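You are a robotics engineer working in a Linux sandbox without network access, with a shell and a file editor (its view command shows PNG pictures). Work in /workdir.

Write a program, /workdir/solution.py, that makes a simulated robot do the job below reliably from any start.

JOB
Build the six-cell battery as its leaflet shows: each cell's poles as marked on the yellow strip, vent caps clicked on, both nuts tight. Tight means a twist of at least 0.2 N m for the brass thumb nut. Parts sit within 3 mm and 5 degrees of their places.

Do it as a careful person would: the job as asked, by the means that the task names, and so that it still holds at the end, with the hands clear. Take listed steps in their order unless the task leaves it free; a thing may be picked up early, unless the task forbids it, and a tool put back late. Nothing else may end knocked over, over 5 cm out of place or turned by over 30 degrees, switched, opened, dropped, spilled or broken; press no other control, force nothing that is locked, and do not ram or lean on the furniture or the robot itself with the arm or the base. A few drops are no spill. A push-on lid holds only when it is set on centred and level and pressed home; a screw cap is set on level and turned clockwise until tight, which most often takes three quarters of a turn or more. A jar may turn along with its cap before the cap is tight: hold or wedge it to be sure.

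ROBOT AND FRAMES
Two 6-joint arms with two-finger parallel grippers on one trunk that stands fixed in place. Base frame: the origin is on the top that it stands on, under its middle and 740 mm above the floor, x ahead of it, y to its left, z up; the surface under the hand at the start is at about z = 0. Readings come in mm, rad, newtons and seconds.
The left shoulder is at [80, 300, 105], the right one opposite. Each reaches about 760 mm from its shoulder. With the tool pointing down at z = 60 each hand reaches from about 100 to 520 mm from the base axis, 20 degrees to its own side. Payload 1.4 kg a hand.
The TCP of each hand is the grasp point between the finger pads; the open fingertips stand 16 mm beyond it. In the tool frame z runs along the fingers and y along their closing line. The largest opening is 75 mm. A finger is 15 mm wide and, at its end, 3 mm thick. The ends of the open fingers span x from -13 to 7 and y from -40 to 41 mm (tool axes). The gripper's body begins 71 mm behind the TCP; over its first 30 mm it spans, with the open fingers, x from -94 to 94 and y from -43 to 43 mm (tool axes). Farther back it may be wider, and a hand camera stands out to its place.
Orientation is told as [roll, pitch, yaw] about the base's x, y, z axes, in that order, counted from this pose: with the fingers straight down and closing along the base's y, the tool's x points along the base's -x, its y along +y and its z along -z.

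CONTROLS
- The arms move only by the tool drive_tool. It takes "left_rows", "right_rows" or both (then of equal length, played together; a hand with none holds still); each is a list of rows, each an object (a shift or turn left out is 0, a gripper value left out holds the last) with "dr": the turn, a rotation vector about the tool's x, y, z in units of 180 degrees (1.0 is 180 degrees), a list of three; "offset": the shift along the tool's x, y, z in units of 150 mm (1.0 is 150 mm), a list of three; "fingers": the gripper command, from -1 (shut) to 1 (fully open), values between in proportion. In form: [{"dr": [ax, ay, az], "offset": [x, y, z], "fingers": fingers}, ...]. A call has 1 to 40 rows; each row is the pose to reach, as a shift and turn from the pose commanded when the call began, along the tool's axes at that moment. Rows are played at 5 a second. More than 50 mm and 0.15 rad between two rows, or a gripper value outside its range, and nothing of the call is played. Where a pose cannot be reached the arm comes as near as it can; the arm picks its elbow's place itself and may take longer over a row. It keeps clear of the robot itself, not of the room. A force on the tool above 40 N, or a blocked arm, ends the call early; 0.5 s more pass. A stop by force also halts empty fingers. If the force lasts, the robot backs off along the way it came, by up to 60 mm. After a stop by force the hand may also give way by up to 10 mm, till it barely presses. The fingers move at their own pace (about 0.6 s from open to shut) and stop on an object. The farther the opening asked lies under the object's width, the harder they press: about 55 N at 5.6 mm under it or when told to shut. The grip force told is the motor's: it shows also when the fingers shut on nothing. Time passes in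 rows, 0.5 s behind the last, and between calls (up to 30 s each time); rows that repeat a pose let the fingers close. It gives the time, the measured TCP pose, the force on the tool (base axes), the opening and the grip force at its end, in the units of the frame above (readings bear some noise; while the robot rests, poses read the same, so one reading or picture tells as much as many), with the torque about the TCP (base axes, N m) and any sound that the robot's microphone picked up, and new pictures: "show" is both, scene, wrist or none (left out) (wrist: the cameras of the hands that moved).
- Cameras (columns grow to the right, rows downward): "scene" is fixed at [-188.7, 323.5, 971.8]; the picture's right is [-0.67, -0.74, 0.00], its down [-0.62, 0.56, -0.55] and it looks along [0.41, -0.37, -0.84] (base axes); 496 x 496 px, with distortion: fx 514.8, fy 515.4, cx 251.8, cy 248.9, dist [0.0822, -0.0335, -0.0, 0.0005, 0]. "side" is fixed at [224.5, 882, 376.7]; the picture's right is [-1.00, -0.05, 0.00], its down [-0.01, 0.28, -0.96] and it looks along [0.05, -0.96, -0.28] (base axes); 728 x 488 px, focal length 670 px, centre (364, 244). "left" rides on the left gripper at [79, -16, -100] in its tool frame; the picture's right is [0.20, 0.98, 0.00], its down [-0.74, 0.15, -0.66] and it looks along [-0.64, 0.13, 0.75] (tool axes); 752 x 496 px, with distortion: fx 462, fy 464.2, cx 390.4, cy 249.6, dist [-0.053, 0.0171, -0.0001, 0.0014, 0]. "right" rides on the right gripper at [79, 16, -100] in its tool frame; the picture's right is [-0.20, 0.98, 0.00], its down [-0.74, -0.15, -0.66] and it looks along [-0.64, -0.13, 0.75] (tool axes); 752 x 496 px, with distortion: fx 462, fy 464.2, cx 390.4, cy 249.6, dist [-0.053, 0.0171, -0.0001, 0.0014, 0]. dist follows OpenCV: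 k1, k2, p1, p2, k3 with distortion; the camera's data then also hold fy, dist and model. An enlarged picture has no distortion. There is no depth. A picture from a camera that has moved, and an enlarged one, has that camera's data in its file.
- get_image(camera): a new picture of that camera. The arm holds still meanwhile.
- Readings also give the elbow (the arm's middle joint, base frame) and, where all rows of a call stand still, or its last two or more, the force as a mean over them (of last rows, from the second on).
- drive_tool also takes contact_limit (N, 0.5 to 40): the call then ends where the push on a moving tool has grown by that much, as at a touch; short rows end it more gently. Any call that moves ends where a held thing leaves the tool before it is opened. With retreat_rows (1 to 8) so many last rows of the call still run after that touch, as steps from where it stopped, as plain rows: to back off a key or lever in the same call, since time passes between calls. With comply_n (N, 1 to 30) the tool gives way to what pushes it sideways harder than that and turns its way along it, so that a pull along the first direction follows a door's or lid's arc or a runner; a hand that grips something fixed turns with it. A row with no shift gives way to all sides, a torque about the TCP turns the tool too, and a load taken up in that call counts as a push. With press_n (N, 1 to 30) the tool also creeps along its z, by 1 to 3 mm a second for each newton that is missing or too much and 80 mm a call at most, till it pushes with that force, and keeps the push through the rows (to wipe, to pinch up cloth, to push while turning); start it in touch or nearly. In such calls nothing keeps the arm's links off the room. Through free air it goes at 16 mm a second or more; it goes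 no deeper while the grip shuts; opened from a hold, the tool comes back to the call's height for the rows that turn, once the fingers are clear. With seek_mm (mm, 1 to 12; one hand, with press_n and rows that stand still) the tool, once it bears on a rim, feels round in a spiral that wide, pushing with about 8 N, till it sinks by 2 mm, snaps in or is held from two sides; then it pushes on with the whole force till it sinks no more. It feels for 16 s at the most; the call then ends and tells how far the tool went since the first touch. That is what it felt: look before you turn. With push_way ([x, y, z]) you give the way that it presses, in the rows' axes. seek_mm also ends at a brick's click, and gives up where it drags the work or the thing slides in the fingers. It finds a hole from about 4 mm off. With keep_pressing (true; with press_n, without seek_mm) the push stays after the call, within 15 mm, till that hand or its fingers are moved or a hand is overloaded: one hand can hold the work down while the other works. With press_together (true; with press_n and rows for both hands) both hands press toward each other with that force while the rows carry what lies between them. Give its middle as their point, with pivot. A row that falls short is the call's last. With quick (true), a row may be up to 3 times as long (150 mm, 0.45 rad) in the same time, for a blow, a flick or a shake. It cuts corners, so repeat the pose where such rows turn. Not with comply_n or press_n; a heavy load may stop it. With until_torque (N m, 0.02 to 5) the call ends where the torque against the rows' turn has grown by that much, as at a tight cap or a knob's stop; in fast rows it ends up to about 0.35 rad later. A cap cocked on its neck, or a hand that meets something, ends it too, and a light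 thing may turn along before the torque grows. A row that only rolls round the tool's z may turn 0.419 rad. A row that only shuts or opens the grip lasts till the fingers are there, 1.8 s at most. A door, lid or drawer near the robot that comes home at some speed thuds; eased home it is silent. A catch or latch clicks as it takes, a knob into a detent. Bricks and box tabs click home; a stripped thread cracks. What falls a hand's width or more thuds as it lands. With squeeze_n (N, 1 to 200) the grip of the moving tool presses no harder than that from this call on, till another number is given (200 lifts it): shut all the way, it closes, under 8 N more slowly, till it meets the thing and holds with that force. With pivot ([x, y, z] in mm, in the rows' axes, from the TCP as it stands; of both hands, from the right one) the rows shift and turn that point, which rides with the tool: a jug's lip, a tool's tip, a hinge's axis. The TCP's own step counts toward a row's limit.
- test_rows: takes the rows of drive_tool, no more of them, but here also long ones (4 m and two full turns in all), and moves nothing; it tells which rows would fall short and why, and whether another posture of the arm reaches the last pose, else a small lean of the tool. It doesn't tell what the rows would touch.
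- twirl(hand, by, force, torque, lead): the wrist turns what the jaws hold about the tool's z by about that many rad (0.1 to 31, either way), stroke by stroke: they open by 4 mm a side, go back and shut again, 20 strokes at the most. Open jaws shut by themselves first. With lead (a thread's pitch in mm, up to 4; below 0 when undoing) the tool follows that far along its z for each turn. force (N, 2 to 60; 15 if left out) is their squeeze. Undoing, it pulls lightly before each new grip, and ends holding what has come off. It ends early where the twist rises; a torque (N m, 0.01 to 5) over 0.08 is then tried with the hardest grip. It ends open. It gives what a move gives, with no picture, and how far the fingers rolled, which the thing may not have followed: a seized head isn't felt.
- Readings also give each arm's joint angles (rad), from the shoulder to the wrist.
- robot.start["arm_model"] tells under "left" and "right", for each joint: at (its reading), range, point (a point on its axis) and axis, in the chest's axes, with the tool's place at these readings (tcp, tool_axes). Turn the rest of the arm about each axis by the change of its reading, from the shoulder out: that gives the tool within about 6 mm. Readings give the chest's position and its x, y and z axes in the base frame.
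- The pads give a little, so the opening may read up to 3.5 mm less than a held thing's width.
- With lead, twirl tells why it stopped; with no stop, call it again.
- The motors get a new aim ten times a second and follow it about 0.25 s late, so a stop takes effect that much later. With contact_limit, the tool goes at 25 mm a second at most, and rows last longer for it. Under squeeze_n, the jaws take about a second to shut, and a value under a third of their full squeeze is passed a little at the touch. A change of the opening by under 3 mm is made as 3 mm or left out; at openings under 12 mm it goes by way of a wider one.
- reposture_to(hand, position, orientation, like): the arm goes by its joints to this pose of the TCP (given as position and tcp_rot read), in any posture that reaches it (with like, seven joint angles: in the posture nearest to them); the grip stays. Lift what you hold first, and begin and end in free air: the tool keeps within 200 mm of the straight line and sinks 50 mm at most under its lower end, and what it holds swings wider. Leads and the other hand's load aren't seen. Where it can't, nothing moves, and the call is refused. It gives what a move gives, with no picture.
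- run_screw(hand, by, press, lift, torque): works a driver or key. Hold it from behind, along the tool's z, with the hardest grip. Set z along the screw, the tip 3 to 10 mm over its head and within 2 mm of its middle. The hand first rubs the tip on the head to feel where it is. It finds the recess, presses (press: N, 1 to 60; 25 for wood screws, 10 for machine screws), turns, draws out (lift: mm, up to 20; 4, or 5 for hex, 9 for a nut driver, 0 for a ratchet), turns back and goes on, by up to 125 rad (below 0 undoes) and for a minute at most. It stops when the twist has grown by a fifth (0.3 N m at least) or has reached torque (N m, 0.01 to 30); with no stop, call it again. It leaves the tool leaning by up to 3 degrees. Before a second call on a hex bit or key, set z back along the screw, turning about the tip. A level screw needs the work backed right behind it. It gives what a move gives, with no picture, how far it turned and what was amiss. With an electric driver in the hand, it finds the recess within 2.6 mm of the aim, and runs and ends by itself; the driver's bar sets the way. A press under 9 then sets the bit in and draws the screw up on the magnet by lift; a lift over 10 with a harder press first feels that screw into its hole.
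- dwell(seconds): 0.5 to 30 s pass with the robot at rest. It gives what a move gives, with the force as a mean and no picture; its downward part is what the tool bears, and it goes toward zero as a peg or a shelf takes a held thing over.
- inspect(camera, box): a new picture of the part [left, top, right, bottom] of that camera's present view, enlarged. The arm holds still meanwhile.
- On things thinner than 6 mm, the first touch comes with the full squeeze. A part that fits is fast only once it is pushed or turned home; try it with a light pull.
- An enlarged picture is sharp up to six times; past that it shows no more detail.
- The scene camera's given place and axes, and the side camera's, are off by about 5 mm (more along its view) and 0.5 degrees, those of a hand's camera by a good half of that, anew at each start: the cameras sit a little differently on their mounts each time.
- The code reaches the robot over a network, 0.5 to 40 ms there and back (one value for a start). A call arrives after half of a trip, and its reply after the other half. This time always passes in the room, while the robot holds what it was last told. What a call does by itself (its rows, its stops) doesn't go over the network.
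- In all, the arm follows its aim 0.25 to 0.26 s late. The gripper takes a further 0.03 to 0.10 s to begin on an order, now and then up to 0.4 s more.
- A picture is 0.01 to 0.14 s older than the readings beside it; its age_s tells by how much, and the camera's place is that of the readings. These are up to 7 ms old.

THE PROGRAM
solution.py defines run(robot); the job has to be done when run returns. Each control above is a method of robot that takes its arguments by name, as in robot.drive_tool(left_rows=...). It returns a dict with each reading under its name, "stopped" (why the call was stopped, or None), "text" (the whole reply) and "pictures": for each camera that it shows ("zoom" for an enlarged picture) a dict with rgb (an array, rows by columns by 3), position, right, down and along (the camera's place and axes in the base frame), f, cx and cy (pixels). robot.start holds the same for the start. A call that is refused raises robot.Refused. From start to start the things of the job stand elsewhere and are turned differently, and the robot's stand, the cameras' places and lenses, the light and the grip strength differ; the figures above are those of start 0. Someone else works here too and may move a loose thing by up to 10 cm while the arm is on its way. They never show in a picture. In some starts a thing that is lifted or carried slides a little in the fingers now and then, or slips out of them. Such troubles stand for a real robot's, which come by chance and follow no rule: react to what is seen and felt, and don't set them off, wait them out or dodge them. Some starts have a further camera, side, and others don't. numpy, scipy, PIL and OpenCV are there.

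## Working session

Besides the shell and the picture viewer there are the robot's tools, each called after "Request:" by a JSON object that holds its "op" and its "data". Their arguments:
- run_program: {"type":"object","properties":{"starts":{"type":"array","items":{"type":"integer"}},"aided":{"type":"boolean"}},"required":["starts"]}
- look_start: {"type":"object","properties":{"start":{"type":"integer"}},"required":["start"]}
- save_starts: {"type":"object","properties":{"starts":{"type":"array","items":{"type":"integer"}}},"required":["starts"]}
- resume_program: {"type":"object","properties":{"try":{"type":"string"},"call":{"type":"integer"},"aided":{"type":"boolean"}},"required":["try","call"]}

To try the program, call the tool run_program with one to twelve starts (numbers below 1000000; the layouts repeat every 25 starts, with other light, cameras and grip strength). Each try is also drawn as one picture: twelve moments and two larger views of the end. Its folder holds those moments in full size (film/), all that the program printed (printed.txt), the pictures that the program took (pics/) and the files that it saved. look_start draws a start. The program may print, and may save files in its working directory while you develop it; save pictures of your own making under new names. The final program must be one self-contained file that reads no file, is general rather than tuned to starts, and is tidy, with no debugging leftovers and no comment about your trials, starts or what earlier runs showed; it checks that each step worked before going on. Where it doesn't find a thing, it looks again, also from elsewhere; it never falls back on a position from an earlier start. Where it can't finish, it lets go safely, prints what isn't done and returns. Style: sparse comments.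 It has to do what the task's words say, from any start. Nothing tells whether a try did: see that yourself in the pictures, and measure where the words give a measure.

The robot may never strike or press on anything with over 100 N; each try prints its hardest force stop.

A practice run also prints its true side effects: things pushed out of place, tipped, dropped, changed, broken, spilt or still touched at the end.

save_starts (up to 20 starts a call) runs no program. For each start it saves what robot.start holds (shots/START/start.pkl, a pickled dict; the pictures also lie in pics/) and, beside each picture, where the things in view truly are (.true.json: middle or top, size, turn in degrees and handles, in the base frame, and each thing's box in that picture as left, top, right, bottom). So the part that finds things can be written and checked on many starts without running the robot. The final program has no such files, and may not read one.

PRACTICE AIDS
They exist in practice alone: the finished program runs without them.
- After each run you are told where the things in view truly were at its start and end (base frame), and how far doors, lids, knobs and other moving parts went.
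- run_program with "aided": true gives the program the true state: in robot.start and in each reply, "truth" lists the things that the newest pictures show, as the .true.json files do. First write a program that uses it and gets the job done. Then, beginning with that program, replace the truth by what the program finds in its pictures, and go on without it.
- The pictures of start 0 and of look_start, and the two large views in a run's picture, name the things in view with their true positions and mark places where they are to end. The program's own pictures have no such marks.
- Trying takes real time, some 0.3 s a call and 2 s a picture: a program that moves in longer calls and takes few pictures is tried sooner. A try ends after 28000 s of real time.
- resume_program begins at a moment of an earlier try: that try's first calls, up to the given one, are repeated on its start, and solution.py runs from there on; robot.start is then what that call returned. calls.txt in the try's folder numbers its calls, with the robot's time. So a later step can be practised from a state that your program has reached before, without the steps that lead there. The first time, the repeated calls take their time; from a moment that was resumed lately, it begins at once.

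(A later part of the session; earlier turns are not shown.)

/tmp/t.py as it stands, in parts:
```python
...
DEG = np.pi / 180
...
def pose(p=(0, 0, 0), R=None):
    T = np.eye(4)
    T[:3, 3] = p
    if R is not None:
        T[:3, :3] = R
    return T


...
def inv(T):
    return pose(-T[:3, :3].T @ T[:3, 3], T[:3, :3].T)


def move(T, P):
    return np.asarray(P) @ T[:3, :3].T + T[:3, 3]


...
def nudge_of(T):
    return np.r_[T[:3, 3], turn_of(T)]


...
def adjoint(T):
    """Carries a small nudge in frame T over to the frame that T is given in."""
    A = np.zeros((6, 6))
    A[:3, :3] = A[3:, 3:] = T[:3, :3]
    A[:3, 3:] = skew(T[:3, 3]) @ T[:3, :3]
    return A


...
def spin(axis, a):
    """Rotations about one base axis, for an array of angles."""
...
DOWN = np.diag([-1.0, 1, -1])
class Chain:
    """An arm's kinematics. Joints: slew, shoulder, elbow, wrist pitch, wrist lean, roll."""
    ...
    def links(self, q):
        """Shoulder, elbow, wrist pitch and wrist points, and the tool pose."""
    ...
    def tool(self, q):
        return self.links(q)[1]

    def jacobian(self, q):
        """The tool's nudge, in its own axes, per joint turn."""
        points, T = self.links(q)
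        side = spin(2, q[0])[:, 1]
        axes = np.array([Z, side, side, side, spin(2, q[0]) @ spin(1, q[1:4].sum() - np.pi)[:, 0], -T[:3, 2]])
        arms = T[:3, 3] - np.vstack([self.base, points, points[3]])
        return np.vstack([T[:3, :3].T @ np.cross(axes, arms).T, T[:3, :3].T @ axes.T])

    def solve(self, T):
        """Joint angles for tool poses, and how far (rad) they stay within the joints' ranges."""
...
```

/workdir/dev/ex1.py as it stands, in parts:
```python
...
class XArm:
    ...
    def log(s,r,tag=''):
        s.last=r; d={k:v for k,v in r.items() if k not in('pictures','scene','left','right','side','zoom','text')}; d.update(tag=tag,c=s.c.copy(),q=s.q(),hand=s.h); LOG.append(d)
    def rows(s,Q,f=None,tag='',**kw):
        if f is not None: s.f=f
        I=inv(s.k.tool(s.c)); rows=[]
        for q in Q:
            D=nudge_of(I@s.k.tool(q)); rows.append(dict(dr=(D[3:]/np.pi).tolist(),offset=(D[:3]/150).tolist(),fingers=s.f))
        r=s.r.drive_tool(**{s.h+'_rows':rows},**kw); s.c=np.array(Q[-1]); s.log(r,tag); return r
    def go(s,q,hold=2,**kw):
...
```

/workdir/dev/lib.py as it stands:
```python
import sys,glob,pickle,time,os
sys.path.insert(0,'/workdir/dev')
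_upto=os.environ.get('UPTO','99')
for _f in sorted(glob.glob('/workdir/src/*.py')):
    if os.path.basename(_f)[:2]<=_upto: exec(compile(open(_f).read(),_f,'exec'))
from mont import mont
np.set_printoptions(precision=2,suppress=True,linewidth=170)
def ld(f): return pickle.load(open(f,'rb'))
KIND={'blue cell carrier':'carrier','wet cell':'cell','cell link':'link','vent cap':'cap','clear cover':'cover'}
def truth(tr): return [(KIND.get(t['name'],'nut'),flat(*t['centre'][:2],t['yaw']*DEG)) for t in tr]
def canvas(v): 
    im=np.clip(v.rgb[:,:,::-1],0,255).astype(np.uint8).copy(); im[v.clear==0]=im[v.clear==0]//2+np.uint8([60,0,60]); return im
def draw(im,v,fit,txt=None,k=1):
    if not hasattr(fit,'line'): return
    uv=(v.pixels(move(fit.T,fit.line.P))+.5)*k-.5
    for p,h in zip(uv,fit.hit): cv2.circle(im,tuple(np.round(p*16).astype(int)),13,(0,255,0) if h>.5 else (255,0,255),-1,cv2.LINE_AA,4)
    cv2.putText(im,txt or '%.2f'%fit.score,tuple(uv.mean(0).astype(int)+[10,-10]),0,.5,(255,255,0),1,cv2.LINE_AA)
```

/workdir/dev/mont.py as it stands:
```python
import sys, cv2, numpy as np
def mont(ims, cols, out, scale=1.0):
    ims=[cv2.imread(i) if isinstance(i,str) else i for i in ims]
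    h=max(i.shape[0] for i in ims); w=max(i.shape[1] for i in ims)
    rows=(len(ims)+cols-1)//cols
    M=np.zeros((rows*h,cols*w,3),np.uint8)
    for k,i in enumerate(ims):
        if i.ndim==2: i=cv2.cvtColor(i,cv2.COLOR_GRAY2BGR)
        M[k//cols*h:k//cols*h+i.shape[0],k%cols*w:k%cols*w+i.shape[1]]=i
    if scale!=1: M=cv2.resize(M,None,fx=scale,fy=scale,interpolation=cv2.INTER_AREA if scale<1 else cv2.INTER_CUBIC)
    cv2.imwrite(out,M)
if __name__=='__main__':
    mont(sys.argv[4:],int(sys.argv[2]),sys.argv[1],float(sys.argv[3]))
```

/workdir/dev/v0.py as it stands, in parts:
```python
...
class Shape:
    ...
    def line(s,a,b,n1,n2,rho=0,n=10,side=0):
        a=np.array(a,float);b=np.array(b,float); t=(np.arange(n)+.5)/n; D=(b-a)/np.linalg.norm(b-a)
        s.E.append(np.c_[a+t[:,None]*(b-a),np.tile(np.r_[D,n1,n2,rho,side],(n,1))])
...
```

View /workdir/dev/m1.png

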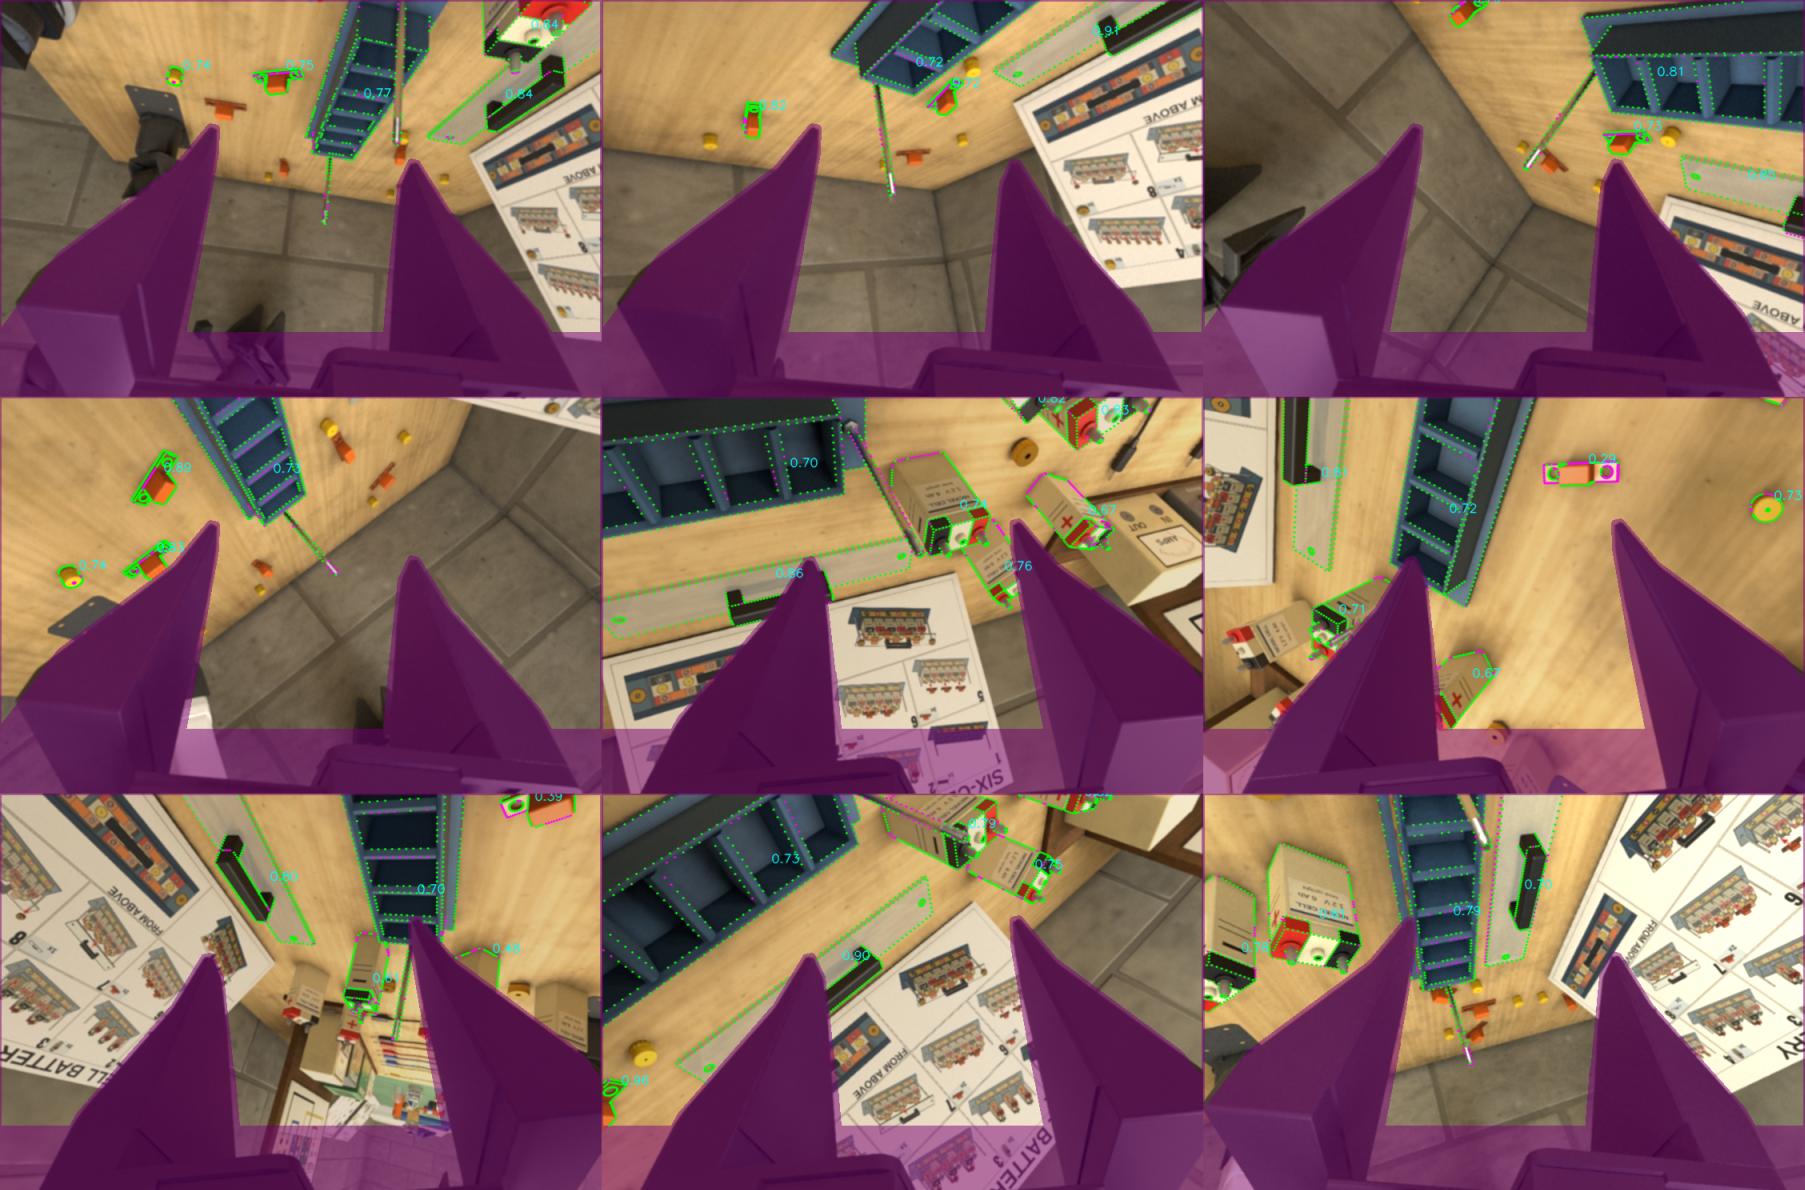

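```bash
cd /workdir/dev; cat > t5.py <<'E'
from lib import *
R=ld('armerr.pkl')
for (st,h),L in R.items():
    s0=ld(f'/workdir/shots/{st}/start.pkl'); K=Chain(s0['arm_model'][h],s0['chest position'])
    L=[l for l in L if len(l[5])>=3 and l[5][0]>.6]
    E=np.array([nudge_of(inv(K.tool(l[1]))@l[3]) for l in L]); Q=np.array([l[1] for l in L]); C=np.array([l[2] for l in L])
    def grav(q):
        p,T=K.links(q); r=lambda x:(x-K.base)[:2]@[np.cos(q[0]),np.sin(q[0])]
        com=move(T,[-35,0,-90]); ms=[(1.,(p[0]+p[1])/2),(1.,(p[1]+p[2])/2),(.4,p[3]),(.8,com)]
        t=[0]+[sum(m*(r(x)-r(p[j])) for m,x in ms[j:])/100 for j in range(3)]
        J=K.jacobian(q); Jc=J[:3]+np.cross(J[3:].T,[-35,0,-90]).T; w=Jc.T@(T[:3,:3].T@-Z)*.8/100
        return np.r_[t,w[4:]]
    G=np.array([grav(q) for q in Q])
    def feats(i,names):
        q=Q[i]; J=K.jacobian(q); T=K.tool(q); F=[]
        for n in names:
            if n=='off': F.append(J*.03)
            if n=='grav': F.append(J*G[i]*.01)
            if n=='sgn': F.append(J*np.tanh(G[i]*10)*.01)
            if n=='dir': F.append(J*np.clip((C[i]-q)/.005,-1,1)*.01)
            if n=='gain': F.append(J*q*.01)
            if n=='tool': F.append(np.diag([1,1,1,.004,.004,.004]))
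            if n=='base': F.append(adjoint(inv(T)@pose(K.base))@np.diag([2,2,2,.005,.005,.005]))
        return np.hstack(F)
    W=np.r_[1/.6,1/.6,1/.6,[1/.0025]*3]
    print(st,h,len(L),'raw',np.sqrt((E**2).mean(0))/np.r_[1,1,1,[DEG]*3])
    for names in(['off'],['off','tool'],['off','tool','grav'],['off','tool','sgn'],['off','tool','dir'],['off','tool','gain'],['off','tool','base'],['off','tool','grav','sgn','dir','gain','base']):
        F=np.array([feats(i,names) for i in range(len(L))]); w=np.ones(len(L))
        for it in range(6):
            A=(F*W[:,None]*w[:,None,None]).reshape(-1,F.shape[2]); x=np.linalg.solve(A.T@A+np.eye(A.shape[1]),A.T@(E*W*w[:,None]).ravel()); r=E-F@x; w=1/np.sqrt(1+((r*W)**2).mean(1)/4)
        print('  ',names[2:],1.48*np.median(abs(r),0)/np.r_[1,1,1,[DEG]*3],'off',x[:6]*.03/DEG,x[-6:] if len(names)<4 else '')
    print(x.reshape(-1,6))
E
python3 t5.py
```

```text
0 left 24 raw [5.74 3.81 2.6  1.8  1.02 5.81]
   [] [1.4  2.05 1.39 0.24 0.35 0.32] off [-1.77  0.05 -0.42 -0.67  2.27 -4.21] [-1.03  0.03 -0.24 -0.39  1.32 -2.45]
   [] [1.84 1.48 1.43 0.29 0.35 0.33] off [-1.55 -0.12 -0.16 -0.85  2.02 -4.33] [-0.89 -1.   -0.18 -0.85  0.81  0.51]
   ['grav'] [1.6  1.32 1.39 0.28 0.35 0.2 ] off [-1.61 -0.9  -3.74 -0.54  2.13 -4.26] [ 0.    0.21  1.25 -0.04  0.25  0.51]
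   ['sgn'] [1.81 1.46 1.48 0.26 0.36 0.28] off [-1.55 -0.09 -0.19 -0.74  2.02 -4.36] [ 0.   -0.02 -0.04 -0.09  0.04  0.66]
   ['dir'] [1.73 1.9  1.49 0.23 0.32 0.19] off [-1.53 -0.13 -0.15 -0.84  2.   -4.34] [-0.25 -0.04 -0.11 -0.13 -0.11 -0.07]
   ['gain'] [1.73 1.46 1.4  0.24 0.36 0.2 ] off [-1.54 -0.33 -0.93  0.57  2.05 -4.32] [ 0.07  1.54  0.52 -1.49 -0.13 -0.2 ]
   ['base'] [0.71 0.69 0.59 0.15 0.1  0.24] off [-0.36 -0.44  0.4  -1.33  1.34 -5.21] [-2.39 -2.29  0.45  1.47 -0.81 -0.03]
   ['grav', 'sgn', 'dir', 'gain', 'base'] [0.73 0.64 0.36 0.11 0.09 0.1 ] off [-0.4  -0.55 -0.67 -0.66  1.5  -5.19] 
[[-0.23 -0.32 -0.39 -0.38  0.87 -3.02]
 [-0.08 -0.14 -1.32 -0.01  0.69  0.43]
 [ 0.    0.08  0.55 -0.16  0.01  0.01]
 [ 0.   -0.11 -0.13 -0.13  0.14 -0.01]
 [-0.27 -0.06 -0.03 -0.01 -0.16 -0.04]
 [ 0.01 -0.01 -0.42 -0.51 -0.02 -0.09]
 [-2.18 -2.73  0.03  0.47 -1.02 -0.04]]
0 right 26 raw [4.84 3.92 4.29 2.52 2.65 1.37]
   [] [2.31 1.85 2.5  0.49 0.4  0.26] off [ 2.17 -1.62  1.13 -1.62 -3.76 -1.05] [ 1.26 -0.94  0.66 -0.94 -2.19 -0.61]
   [] [1.9  2.02 2.94 0.48 0.44 0.3 ] off [ 2.2  -1.56  1.8  -2.31 -3.69 -1.05] [-0.36  0.74 -3.32  0.62 -0.21 -0.05]
   ['grav'] [2.   1.64 2.34 0.51 0.51 0.27] off [ 2.22 -2.62  1.76 -2.22 -3.7  -1.14] [ 0.    0.39  0.01 -0.07  1.19  0.46]
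   ['sgn'] [1.85 1.66 2.96 0.53 0.53 0.21] off [ 2.21 -1.4   1.42 -2.15 -3.58 -1.08] [ 0.   -0.27  0.27  0.12  0.49  0.63]
   ['dir'] [1.83 1.63 2.04 0.54 0.39 0.31] off [ 2.22 -1.84  1.92 -2.43 -3.69 -1.12] [ 0.05  0.8   0.05  0.23 -0.11 -0.12]
   ['gain'] [1.39 1.69 2.67 0.52 0.43 0.25] off [ 1.86 -1.61  1.16 -2.48 -3.68 -1.05] [ 0.94  2.89  0.42  0.69 -0.3  -0.17]
   ['base'] [0.5  0.5  0.57 0.17 0.21 0.24] off [ 0.98 -0.21 -0.19 -1.46 -3.2  -0.15] [-3.76  1.   -1.7  -0.78 -1.32  0.1 ]
   ['grav', 'sgn', 'dir', 'gain', 'base'] [0.36 0.41 0.53 0.08 0.14 0.15] off [ 0.99 -0.54  0.33 -2.01 -3.24 -0.2 ] 
[[ 0.58 -0.31  0.19 -1.17 -1.88 -0.11]
 [ 0.03  0.03 -1.06 -0.11  0.41  0.01]
 [ 0.    0.12 -0.05  0.36  0.38  0.03]
 [ 0.   -0.1   0.06  0.08  0.07  0.34]
 [-0.15  0.04  0.01 -0.08 -0.06 -0.11]
 [ 0.24  0.34  0.25  0.14 -0.12 -0.03]
 [-3.34  1.17 -0.43 -0.2  -1.89  0.1 ]]
10 left 25 raw [6.81 5.96 5.21 2.26 1.72 2.1 ]
   [] [2.03 2.1  4.85 0.43 0.45 0.24] off [-0.84 -2.64  2.14 -2.58 -0.21  3.02] [-0.49 -1.54  1.24 -1.5  -0.12  1.75]
   [] [1.99 2.24 4.09 0.51 0.36 0.21] off [-0.81 -2.4   2.84 -3.47 -0.38  2.96] [-0.31 -1.52 -4.72 -0.97  0.61  0.04]
   ['grav'] [2.2  1.41 1.3  0.36 0.29 0.21] off [-1.06 -4.18  2.83 -3.72 -0.2   3.31] [0.   0.61 0.1  0.13 0.89 0.26]
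   ['sgn'] [2.43 1.81 4.08 0.38 0.69 0.2 ] off [-0.69 -2.19  2.27 -2.76 -0.57  2.85] [ 0.   -0.42  0.44 -0.65  0.58  0.56]
   ['dir'] [2.7  2.65 4.18 0.46 0.36 0.31] off [-0.82 -2.43  2.7  -3.39 -0.33  3.05] [ 0.26  0.12  0.28 -0.19 -0.03  0.14]
   ['gain'] [1.33 1.05 1.71 0.36 0.28 0.35] off [-0.45 -2.88  4.23 -2.13 -0.16  3.19] [ 1.77  2.67 -1.42 -1.67 -0.06 -0.11]
   ['base'] [0.8  0.4  0.68 0.14 0.07 0.21] off [-0.01 -0.01 -0.23 -2.65 -0.9   2.47] [-5.94  1.7  -0.79  1.44 -1.57 -0.  ]
   ['grav', 'sgn', 'dir', 'gain', 'base'] [0.63 0.49 0.72 0.14 0.09 0.1 ] off [-0.1  -0.13 -0.46 -2.04 -0.8   2.48] 
[[-0.06 -0.07 -0.27 -1.19 -0.47  1.44]
 [-0.03  0.11 -1.51 -0.26  0.52 -0.21]
 [ 0.    0.09  0.19  0.28 -0.1   0.03]
 [ 0.   -0.02 -0.09 -0.54  0.09  0.32]
 [-0.28  0.01  0.02 -0.06 -0.1  -0.24]
 [ 0.26  0.04 -0.17 -0.32 -0.41  0.04]
 [-5.41  1.5  -1.04  0.44 -2.42 -0.01]]
10 right 20 raw [7.44 6.13 3.11 1.76 2.37 1.33]
   [] [1.47 2.59 0.63 0.26 0.36 0.23] off [-0.39  0.85 -0.16  2.15 -1.41  0.19] [-0.23  0.49 -0.09  1.25 -0.82  0.11]
   [] [1.27 1.42 0.84 0.33 0.14 0.26] off [-0.3   0.65 -0.4   2.38 -1.28  0.14] [ 0.23 -1.88  1.79  0.31  1.7   0.32]
   ['grav'] [1.23 1.36 0.97 0.25 0.11 0.18] off [-0.33  0.55 -0.74  2.25 -1.27  0.17] [0.   0.07 0.07 0.95 0.89 0.39]
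   ['sgn'] [1.23 1.46 0.79 0.21 0.14 0.21] off [-0.32  0.46 -0.51  2.12 -1.23  0.16] [ 0.    0.38 -0.1   0.76  0.3   0.3 ]
   ['dir'] [1.3  0.98 0.92 0.3  0.15 0.23] off [-0.14  0.6  -0.25  2.39 -1.46 -0.07] [ 0.03  0.04 -0.51  0.02  0.14  0.01]
   ['gain'] [1.09 1.52 0.76 0.22 0.14 0.19] off [ 0.05  0.73 -0.42  2.71 -1.24  0.16] [-0.6   0.2  -0.05 -0.43 -0.71 -0.24]
   ['base'] [0.54 0.59 0.58 0.16 0.12 0.24] off [ 0.32  0.21  0.03  2.16 -0.98 -0.86] [ 3.58 -1.21 -0.46 -2.56 -2.04  0.03]
   ['grav', 'sgn', 'dir', 'gain', 'base'] [0.52 0.4  0.47 0.12 0.06 0.2 ] off [ 0.4  -0.07 -0.24  1.42 -1.02 -0.72] 
[[ 0.23 -0.04 -0.14  0.83 -0.59 -0.42]
 [-0.04 -0.44  0.67 -0.36  0.94  0.13]
 [ 0.    0.08  0.17  0.77 -0.04  0.02]
 [ 0.    0.53 -0.05  0.29  0.22  0.18]
 [-0.08 -0.02 -0.15 -0.12  0.06  0.14]
 [-0.24 -0.12  0.15  0.25 -0.31 -0.05]
 [ 3.46 -0.99  0.21 -1.3  -2.56  0.04]]
```

```bash
cd /workdir/dev; cat > t6.py <<'E'
from lib import *
for st in(0,10):
    L=ld(f'/workdir/runs/007_start{st}/log.pkl'); s0=ld(f'/workdir/shots/{st}/start.pkl')
    for h in('left','right'):
        if (st,h)==(10,'right'): continue
        K=Chain(s0['arm_model'][h],s0['chest position']); l=[d for d in L if d['hand']==h]
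        C=np.array([d['c'] for d in l]); Q=np.array([d['q'] for d in l]); d=np.diff(C,axis=0); e=(C-Q)[1:]*1000
        Q2=np.array([K.solve(pose(x[h+'_position'],spin(2,x[h+'_tcp_rot'][2])@spin(1,x[h+'_tcp_rot'][1])@spin(0,x[h+'_tcp_rot'][0])@DOWN))[0] for x in l]); print(st,h,'ik-read',(Q2-Q).mean(0)*1000,(Q2-Q).std(0)*1000)
        for j in range(6):
            print('  j',j,*['%s %s'%(s,np.round(e[(d[:,j]*s>.06)&(abs(e[:,j])<60),j]).astype(int)[:14]) for s in(1,-1)])
print({k:v for k,v in L[5].items()})
E
python3 t6.py; cat e2.py | head -40
```

```text
0 left ik-read [-0.04 -0.02  0.13 -0.03  0.02 -0.09] [0.67 0.81 1.03 1.   0.87 1.03]
  j 0 1 [ 6  4  8  7  7  4  7  5  4  3 -7  6  8  3] -1 [-13  -9  -6   0  -1  -4  -7   1  -5  -5  -4  -8]
  j 1 1 [ 8 19 17 19 18 29 19 19 27 21 17 18] -1 [  9  -2 -14 -14 -19  -3 -10 -16 -14 -16  -8 -13]
  j 2 1 [15 18 11 22 16  6 11 14 17 19 11 18] -1 [-26 -24 -26 -24 -15 -30 -40 -26 -23 -36 -24 -13 -23  -9]
  j 3 1 [ 3 16 10 23 15  6  7 18] -1 [-10 -14 -16  -9  -9  -6 -17 -16  -8 -21 -12 -19]
  j 4 1 [12 13 15 20 20 17 14 11 15 15 14] -1 [-16 -19 -11 -20 -11 -14 -16  -7 -15 -15 -12]
  j 5 1 [12 11 10 11  8 14 12  8 13 17 12  7 10] -1 [ -3 -15 -12  -8  -9 -12 -12 -15  -2 -10  -9  -7]
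0 right ik-read [-0.04 -0.06  0.33 -0.25  0.11 -0.08] [0.91 0.95 0.91 0.84 0.9  0.99]
  j 0 1 [-3  6  8 -2  3 -6 10  6 10  5  1] -1 [-2  4  1 -6  1 -6 -7  1 -7]
  j 1 1 [21 13 14  2 15 18 13 14  9  8  8 14 19] -1 [  8  -8  -8   0   0  -6   3  -4 -11   9]
  j 2 1 [13 20 12  9  8  6 18 15 13] -1 [-29 -19 -22 -14 -20 -24 -16 -26 -15 -26]
  j 3 1 [15 12 15 13  5 13 13  9] -1 [-18 -19 -10 -10 -12  -2 -18 -13  -3 -17]
  j 4 1 [13 20 22  7 17 14 20 15 15 18] -1 [-12 -20 -21  -8 -18 -22 -23 -13 -16]
  j 5 1 [ 3  8 16  5 11  2 11 15  9  7] -1 [ -7  -4  -1 -18 -14  -6 -14 -18 -14 -10]
10 left ik-read [-0.11 -0.58  0.43 -0.3   0.29  0.06] [0.76 1.   1.13 1.15 1.02 1.12]
  j 0 1 [ 1 18  6 17 -4 12  0  7 11  0 10 -1 -1] -1 [ 13  10   4  -3 -12 -22  -7   6 -12 -10 -17  -4  -9 -12]
  j 1 1 [-13  26  -1  -8  -2   3  -6  -1  -7 -17] -1 [ -2 -18 -21 -15 -25 -27 -19 -26 -24 -22 -39 -18  -7 -34]
  j 2 1 [23 27 25 25 28 28 26 26 47 19 13 44] -1 [ -9   6 -32   6  21  18  -5  20  25  26  33 -30]
  j 3 1 [ 5 10 21 13 21 -5 13 -1  0 -1 -7 13] -1 [-20 -26 -28  -9  -6 -28 -17 -12 -17 -28]
  j 4 1 [12 18 19 16 19 18 19 17 18] -1 [ -5 -10   3 -11 -11 -13  -2   0 -13 -13  -2  -4 -14]
  j 5 1 [-16 -10   3 -14   2   2 -11   0   2  -4  -1 -11 -15   9] -1 [-43 -36 -27 -17 -13 -17 -15 -26 -25 -33 -22 -21 -21]
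{'stopped': 'stopped in row 8 (right hand): the force on the tool passed its limit at 47 N (the readings are from after the stop); the commanded pose is now the measured one', 'time_s': 9.5, 'left_position': [184.5, 621.3, 272.7], 'left_tcp_rot': [0.0, -0.632, 1.211], 'left_wrist_force': [0.6, -1.5, -0.1], 'left_wrist_torque': [0.01, -0.01, -0.02], 'left_grip_width': 75.0, 'left_grip_force': 0.0, 'left_joint angles': [-1.199, -0.005, 0.0, 1.306, 1.21, 1.58, 0.01], 'left_elbow': [66.9, 317.2, 368.9], 'right_position': [319.2, -416.4, 283.2], 'right_tcp_rot': [0.271, -0.695, -0.419], 'right_wrist_force': [-0.1, 0.6, -0.2], 'right_wrist_torque': [-0.15, 0.1, 0.09], 'right_grip_width': 73.9, 'right_grip_force': 0.0, 'right_joint angles': [-0.625, -0.225, 0.0, 1.489, 1.241, 1.171, -0.173], 'right_elbow': [28.0, -276.9, 362.1], "right joints allow a turn about the tool's z of": [2.269, -1.92], 'chest position': [0.1, -0.1, 105.0], 'chest axes': [[1.0, -0.0002, 0.0], [0.0002, 1.0, 0.0], [0.0, 0.0, 1.0]], 'stops so far': '1, the hardest at 47 N', 'stopped in row 8 (right hand)': 'the force on the tool passed its limit at 47 N (the readings are from after the stop); the commanded pose is now the measured one', 'truth': [{'name': 'blue cell carrier', 'centre': [345.0, -23.0, 72.0], 'size': [312.0, 80.0, 143.0], 'yaw': -90.0, 'tilt': 0, 'foot_top_z': [0.0, 143.0]}, {'name': 'wet cell', 'centre': [41.0, 137.0, 53.0], 'size': [32.0, 52.0, 105.0], 'yaw': -130.0, 'tilt': 0, 'foot_top_z': [0.0, 105.0]}, {'name': 'wet cell', 'centre': [160.0, -16.0, 53.0], 'size': [32.0, 52.0, 105.0], 'yaw': -58.0, 'tilt': 0, 'foot_top_z': [0.0, 105.0]}, {'name': 'wet cell', 'centre': [239.0, 5.0, 53.0], 'size': [32.0, 52.0, 105.0], 'yaw': -126.0, 'tilt': 0, 'foot_top_z': [0.0, 105.0]}, {'name': 'wet cell',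 'centre': [544.0, 210.0, 53.0], 'size': [32.0, 52.0, 105.0], 'yaw': -135.0, 'tilt': 0, 'foot_top_z': [0.0, 105.0]}, {'name': 'wet cell', 'centre': [300.0, 334.0, 53.0], 'size': [32.0, 52.0, 105.0], 'yaw': 84.0, 'tilt': 0, 'foot_top_z': [0.0, 105.0]}, {'name': 'wet cell', 'centre': [399.0, 397.0, 53.0], 'size': [32.0, 52.0, 105.0], 'yaw': -142.0, 'tilt': 0, 'foot_top_z': [0.0, 105.0]}, {'name': 'cell link', 'centre': [400.0, -389.0, 12.0], 'size': [58.0, 14.0, 23.0], 'yaw': 54.0, 'tilt': 0, 'foot_top_z': [0.0, 23.0]}, {'name': 'cell link', 'centre': [245.0, -302.0, 12.0], 'size': [58.0, 14.0, 23.0], 'yaw': -168.0, 'tilt': 0, 'foot_top_z': [0.0, 23.0]}, {'name': 'cell link', 'centre': [339.0, -221.0, 12.0], 'size': [58.0, 14.0, 23.0], 'yaw': 143.0, 'tilt': 0, 'foot_top_z': [0.0, 23.0]}, {'name': 'cell link', 'centre': [586.0, -357.0, 12.0], 'size': [58.0, 14.0, 23.0], 'yaw': -59.0, 'tilt': 0, 'foot_top_z': [0.0, 23.0]}, {'name': 'cell link', 'centre': [403.0, -298.0, 12.0], 'size': [58.0, 14.0, 23.0], 'yaw': -178.0, 'tilt': 0, 'foot_top_z': [0.0, 23.0]}, {'name': 'clear cover', 'centre': [434.0, -28.0, 20.0], 'size': [312.0, 56.0, 40.0], 'yaw': -90.0, 'tilt': 0, 'foot_top_z': [0.0, 40.0]}, {'name': 'vent cap', 'centre': [394.0, -226.0, 8.0], 'size': [16.0, 16.0, 16.0], 'yaw': 100.0, 'tilt': 0, 'foot_top_z': [0.0, 16.0]}, {'name': 'vent cap', 'centre': [172.0, -413.0, 8.0], 'size': [16.0, 16.0, 16.0], 'yaw': -127.0, 'tilt': 0, 'foot_top_z': [0.0, 16.0]}, {'name': 'vent cap', 'centre': [349.0, -362.0, 8.0], 'size': [16.0, 16.0, 16.0], 'yaw': 148.0, 'tilt': 0, 'foot_top_z': [0.0, 16.0]}], 'tag': '', 'c': array([-0.9, -0.2,  1.5,  1.2,  0. ,  0. ]), 'q': array([-0.62, -0.23,  1.49,  1.24,  0.4 ,  0.17]), 'hand': 'right'}
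def run(robot):
    R=Arm(robot,'right'); S=robot.start['pictures']
    pgo(R,TP([186,-600,200],20,-69,40))
    for k,(p,t,az,ro) in enumerate([([330,-420,190],25,-25,0),([330,-300,190],25,0,0),([330,-200,190],25,20,0),([330,-200,190],25,20,-80),([330,-300,190],25,0,90),([400,-300,190],30,0,100),([400,-300,190],30,0,-100),([250,-300,175],5,0,0),([250,-200,175],5,25,-25),([250,-450,170],5,-40,0),([250,-560,120],0,-55,0),([250,-560,70],0,-55,0)]):
        pgo(R,TP(p,t,az,ro)); R.rows([R.cmd]*3); R.show(str(k)); p=R.pic(f'w{k:02d}')
        if k==1: zoom(R,'zc','right',p,[358,-267,30],90)
        if k==7: zoom(R,'zcar','right',p,[358,-267,30],90)
        if k==9: zoom(R,'zstud','right',p,[355,-407,135],40)
        if k==11: zoom(R,'zlink','right',p,[274,-598,10],60)
    pgo(R,TP([200,-600,150],10,-65,0)); pgo(R,TP([150,-600,150],10,-75,75)); R.rows([R.cmd]*3)
    for cam in ('scene','side'):
        zoom(R,cam+'_grip',cam,S[cam],R.P()[:3,3]+[0,0,80],300)
        zoom(R,cam+'_lgrip',cam,S[cam],[397,295,180],300)
        zoom(R,cam+'_cell',cam,S[cam],[179,-67,55],150)
        zoom(R,cam+'_car',cam,S[cam],[358,-267,55],300)
        zoom(R,cam+'_link',cam,S[cam],[440,-531,10],150)
    pickle.dump(LOG,open('log.pkl','wb'))
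```

```bash
cd /workdir
cat > dev/e6.py <<'E'
def run(robot):
    A={h:XArm(robot,h) for h in('left','right')}; out={}
    def rd(a):
        x=a.last; h=a.h; r=x[h+'_tcp_rot']; return a.k.solve(pose(x[h+'_position'],spin(2,r[2])@spin(1,r[1])@spin(0,r[0])@DOWN))[0]
    for h,a in A.items():
        T=a.k.tool(a.c); T[2,3]+=25; q,m=a.k.solve(T); q=np.clip(q,a.k.low+.03,a.k.high-.03); a.go(q,hold=0)
        q=a.c.copy(); q[1:]=[-.1,1.45,1.3,0,q[5]]; a.go(q,hold=0)
        L=out[h]=[]
        for q0 in([0,-.1,1.45,1.3,0,0],[0,.35,1.05,1.25,.2,.5]):
            a.go(np.array(q0),f=0); L.append((a.c.copy(),rd(a),a.last[h+'_wrist_force']))
            for st,n,rows in((0,2,1),(.004,14,1),(-.004,22,1),(0,2,1),(.002,30,1),(-.012,8,2),(.012,8,1),(0,2,1)):
                for i in range(n):
                    a.rows([a.c+st]*rows); L.append((a.c.copy(),rd(a),a.last[h+'_wrist_force']))
    pickle.dump(out,open('stairs.pkl','wb'))
E
cat src/10_geometry.py dev/ex1.py dev/e6.py > solution.py
```

```text
(no output)
```

Request:
{"op": "run_program", "data": {"starts": [4], "aided": true}}

```text
start 4: the program ran to its end; ended at 274 s after 360 calls; force stops 0; side effects: none; picture: runs/009_start4/film.png
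truly, at the start (base frame, mm): blue cell carrier middle [354.0, -104.0, 72.0], turned -88.0 degrees; wet cell middle [324.0, 335.0, 53.0], turned 72.0 degrees; wet cell middle [407.0, 152.0, 53.0], turned 16.0 degrees; wet cell middle [498.0, 184.0, 53.0], turned -38.0 degrees; wet cell middle [198.0, -3.0, 53.0], turned 17.0 degrees; wet cell middle [561.0, 268.0, 53.0], turned -20.0 degrees; wet cell middle [459.0, 268.0, 53.0], turned -78.0 degrees; cell link middle [448.0, -281.0, 12.0], turned -41.0 degrees; cell link middle [188.0, -490.0, 12.0], turned -7.0 degrees; cell link middle [576.0, -453.0, 12.0], turned -4.0 degrees; cell link middle [121.0, -41.0, 12.0], turned -160.0 degrees; cell link middle [140.0, -184.0, 12.0], turned -57.0 degrees; clear cover middle [467.0, -62.0, 20.0], turned -88.0 degrees; vent cap middle [528.0, -411.0, 8.0], turned 92.0 degrees; vent cap middle [231.0, -305.0, 8.0], turned 39.0 degrees; vent cap middle [484.0, -389.0, 8.0], turned -143.0 degrees
truly, at the end (base frame, mm): blue cell carrier middle [354.0, -104.0, 72.0], turned -88.0 degrees; wet cell middle [324.0, 335.0, 53.0], turned 72.0 degrees; wet cell middle [407.0, 152.0, 53.0], turned 16.0 degrees; wet cell middle [498.0, 184.0, 53.0], turned -38.0 degrees; wet cell middle [198.0, -3.0, 53.0], turned 17.0 degrees; wet cell middle [561.0, 268.0, 53.0], turned -20.0 degrees; wet cell middle [459.0, 268.0, 53.0], turned -78.0 degrees; cell link middle [448.0, -281.0, 12.0], turned -41.0 degrees; cell link middle [188.0, -490.0, 12.0], turned -7.0 degrees; cell link middle [576.0, -453.0, 12.0], turned -4.0 degrees; cell link middle [121.0, -41.0, 12.0], turned -160.0 degrees; cell link middle [140.0, -184.0, 12.0], turned -57.0 degrees; clear cover middle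 [467.0, -62.0, 20.0], turned -88.0 degrees; vent cap middle [528.0, -411.0, 8.0], turned 92.0 degrees; vent cap middle [231.0, -305.0, 8.0], turned 39.0 degrees; vent cap middle [484.0, -389.0, 8.0], turned -143.0 degrees
```

```bash
cd /workdir/dev; python3 -c "import matplotlib" ; cat > plot.py <<'E'
import cv2,numpy as np
def plot(series,w=480,h=260,title='',xy=False,ylim=None):
    im=np.full((h,w,3),255,np.uint8); S=[(np.array(s[0],float),np.array(s[1],float)) if xy else (np.arange(len(s),dtype=float),np.array(s,float)) for s in series]
    X=np.concatenate([s[0] for s in S]); Yv=np.concatenate([s[1] for s in S]); x0,x1=X.min(),X.max()+1e-9; y0,y1=ylim or (Yv.min(),Yv.max()+1e-9)
    f=lambda x,y:np.c_[10+(x-x0)/(x1-x0)*(w-20),h-10-(y-y0)/(y1-y0)*(h-30)].astype(np.int32)
    z=f(np.array([x0,x1]),np.zeros(2)); cv2.line(im,tuple(z[0]),tuple(z[1]),(200,200,200))
    for (x,y),c in zip(S,[(0,0,220),(0,150,0),(220,0,0),(0,140,200),(180,0,180),(0,0,0),(150,150,0)]*3):
        p=f(x,y); cv2.polylines(im,[p],False,c,1,cv2.LINE_AA)
        for q in p: cv2.circle(im,tuple(q),1,c,-1)
    cv2.putText(im,'%s y %.1f..%.1f'%(title,y0,y1),(5,14),0,.45,(0,0,0),1,cv2.LINE_AA); cv2.rectangle(im,(0,0),(w-1,h-1),(0,0,0)); return im
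E
cat > t7.py <<'E'
from lib import *; from plot import plot
D=ld('../runs/009_start4/stairs.pkl'); ims=[]
for j in range(6):
    S=[]
    for h in D:
        C=np.array([x[0] for x in D[h]]); Q=np.array([x[1] for x in D[h]]); n=len(C)//2
        S+=[(C-Q)[:n,j]*1000,(C-Q)[n:,j]*1000]
    ims.append(plot(S,title='lag j%d'%j))
F=np.array([x[2] for x in D['left']]); ims+=[plot(F.T[:,:89],title='force'),plot(F.T[:,89:],title='force'),plot([(C-C[0])[:89,0]*1000],title='cmd')]
mont(ims,3,'m1.png',1)
E
python3 t7.py
```

```text
Traceback (most recent call last):
  File "<string>", line 1, in <module>
    import matplotlib
ModuleNotFoundError: No module named 'matplotlib'
```

View /workdir/dev/m1.png

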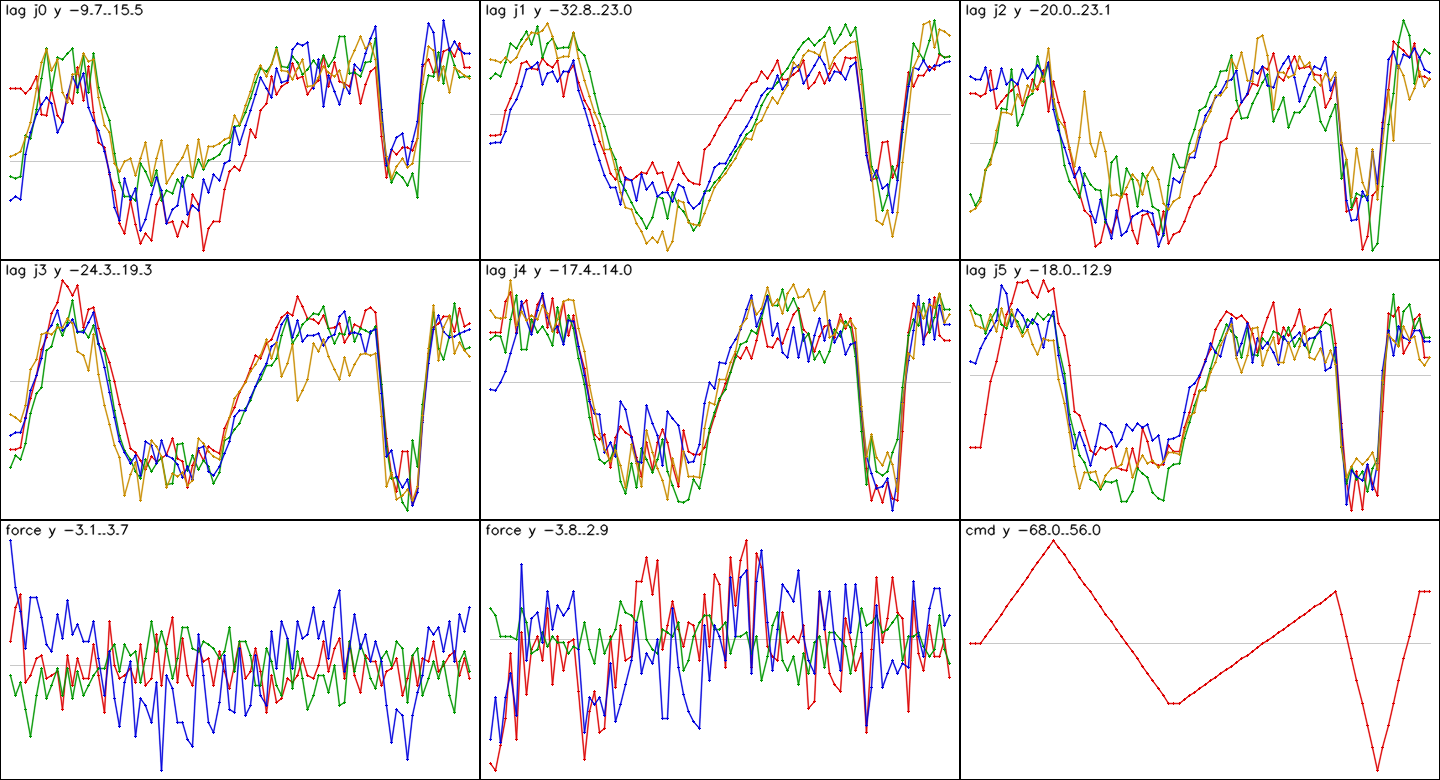

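```bash
cd /workdir/dev; cat > t7.py <<'E'
from lib import *; from plot import plot
D=ld('../runs/009_start4/stairs.pkl')
np.set_printoptions(precision=1,linewidth=220)
for h in D:
    C=np.array([x[0] for x in D[h]]); Q=np.array([x[1] for x in D[h]])
    for o in(0,89):
        for j in range(6): print(h,j,np.diff(Q[o+50:o+71,j])*1000, np.diff(Q[o+86:o+89,j])*1000)
E
python3 t7.py
```

```text
left 0 [ 4.   1.1  1.5 -0.   3.6  1.8  4.   1.   1.4 -0.8  5.4 -0.6  4.1  2.2  2.3  0.2  5.8 -0.1  0.6  1.7] [2.6 0. ]
left 1 [ 1.4 -0.4  3.5  0.2 -0.5  6.7  2.   0.7  1.  -0.3  8.9  0.5 -0.5  4.6 -0.3 -0.4  4.3 -1.8  2.2  1.7] [ 0.8 -0.2]
left 2 [ 0.7  0.3  0.4  0.   2.2 -1.6  2.5 -0.9  6.3  2.8 -0.3 -0.2  4.1  1.8  1.9  3.4  2.2  8.   0.4 -1.5] [-0.1  0.6]
left 3 [-0.1  0.1  1.   2.7 -1.8  3.9  4.5  2.2  2.7  0.5  4.4  1.7  1.4  5.6  0.5  0.1  2.5 -1.2  1.4  3. ] [ 3.4 -0.4]
left 4 [-0.4 -1.   5.9  2.1  0.8  2.7  0.1  0.   1.2  4.9  2.7  4.3 -0.1  0.6  1.7  3.8 -1.1  4.   0.6  6.1] [0.7 0. ]
left 5 [ 2.6  1.6  2.9  3.4  4.6 -0.7 -0.  -0.   7.5 -0.2  3.2  0.6 -0.1  5.2  1.5  1.7  2.1  0.2  1.3  6.7] [5.8 0. ]
left 0 [ 0.2  4.   2.1  0.8  2.7  3.3  1.4  1.   2.7  0.7  3.2  1.  -0.3  2.   6.   1.9  2.5  0.4  2.  -0.6] [-0.2  0. ]
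left 1 [-0.6 -1.4 -0.6  0.4  0.5  0.1  0.7 -0.7 -0.2  0.5  1.1  3.7  0.6  1.1 -0.2  5.8 -0.2 -0.3  4.5  0.2] [ 1.  -0.2]
left 2 [10.4  5.3  1.8 -0.5  0.  -0.1  0.5 10.8 -0.2 -0.2  7.6 -0.9  2.1  0.8  0.2  0.3  8.3  3.8 -0.7 -0.2] [-1.6  0.7]
left 3 [ 0.6 -2.3 -1.5  7.1  0.4 -0.   1.1  0.7  2.3  0.5  6.2  4.8  0.1  2.3 -1.2  6.5 -0.4  2.4  2.5  0.7] [ 2.9 -0.5]
left 4 [ 2.4 -0.2 -1.1  3.3  2.  -0.2  4.8  0.4  3.7  6.1  1.   5.6  0.9  3.5  0.6 -1.1  3.  -0.   2.8  6. ] [2.2 0. ]
left 5 [ 2.7  4.8 -1.9  5.4  2.1 -0.3  2.7  0.4  2.3  2.8  0.4  4.4  1.   2.8  3.1  0.   0.6  1.2  2.5  6.8] [2.5 0. ]
right 0 [-1.1  3.5  1.8 -1.4  1.3  2.2  1.7  7.1 -1.2  7.1 -1.4  3.7  3.5 -0.2  2.9 -1.1  2.7  0.2  0.3  0.7] [0.4 0. ]
right 1 [-0.6 -0.6  0.2  2.1 -1.3  5.4  0.4 -1.3  1.2  6.4 -0.1 -0.4 -0.1  3.8  6.  -0.1  2.1  3.8 -1.1  0.9] [-0.7 -0.2]
right 2 [ 0.2  8.1  0.3 -2.3  2.5  0.7  5.6  2.3 -0.9  0.4  0.6  6.   6.4 -0.7 -0.3  0.4  2.6 -0.3  8.3 -0.5] [2.1 0.6]
right 3 [ 1.3 -1.5  0.5  6.1 -1.2  5.9  1.   2.   1.7  4.2  0.5  1.4 -1.3  0.9  6.3  1.8  2.3  5.7 -2.2  1.6] [-0.3 -0.4]
right 4 [ 6.2  0.3 -0.4  7.3  0.3  6.   2.7 -2.1  6.  -1.1  5.6 -1.4 -0.3  4.9 -0.7  4.9  0.5  5.3  0.6  1.7] [2.6 0. ]
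right 5 [ 6.9  0.4 -0.7  7.2 -1.1  3.3  1.1  3.4  3.6 -1.8  3.   1.2  1.4  3.7  1.   1.9  1.2  7.1  1.6 -0.6] [1.4 0. ]
right 0 [ 0.5  4.3  2.1  2.8  0.9  1.   5.   1.8  1.1  0.8  2.6  2.5  1.3  3.8 -0.8  0.7  0.5  3.3  1.5  3.7] [0.4 0.3]
right 1 [-1.6  1.  -1.2 -0.3  3.3 -0.2  0.  -3.5  3.  -0.9  0.9  2.4  2.8 -1.2  8.2 -0.6  0.4  1.   1.1  1.8] [0.5 0.9]
right 2 [ 3.8 -1.1  7.3  2.1 -6.   1.4  5.8 12.2 -4.9  2.   2.9  1.4 -1.3  3.7  1.4  5.1  3.1 -0.2  3.4  0.4] [ 2.8 -1.5]
right 3 [-1.   8.5 -0.6 -1.5 12.6  0.1 -0.2 -4.7  3.4 -0.2  5.2  4.5  3.8 -2.2  5.4 -0.1  0.1  1.9  2.2  1.8] [1.5 1.2]
right 4 [ 3.9  1.1 -0.8  4.4  1.1  4.  -0.7  0.8  3.7  1.9  1.   4.9  0.9  0.5  8.2  1.7  0.   2.9  1.2  3. ] [ 4.  -1.1]
right 5 [ 6.6  3.8 -0.2 -1.7  2.   7.1 -0.1  0.3  5.3  2.  -0.7  4.3  0.2 -0.6  6.2  2.2  0.5  3.9  0.4  3.9] [ 0.8 -1. ]
```

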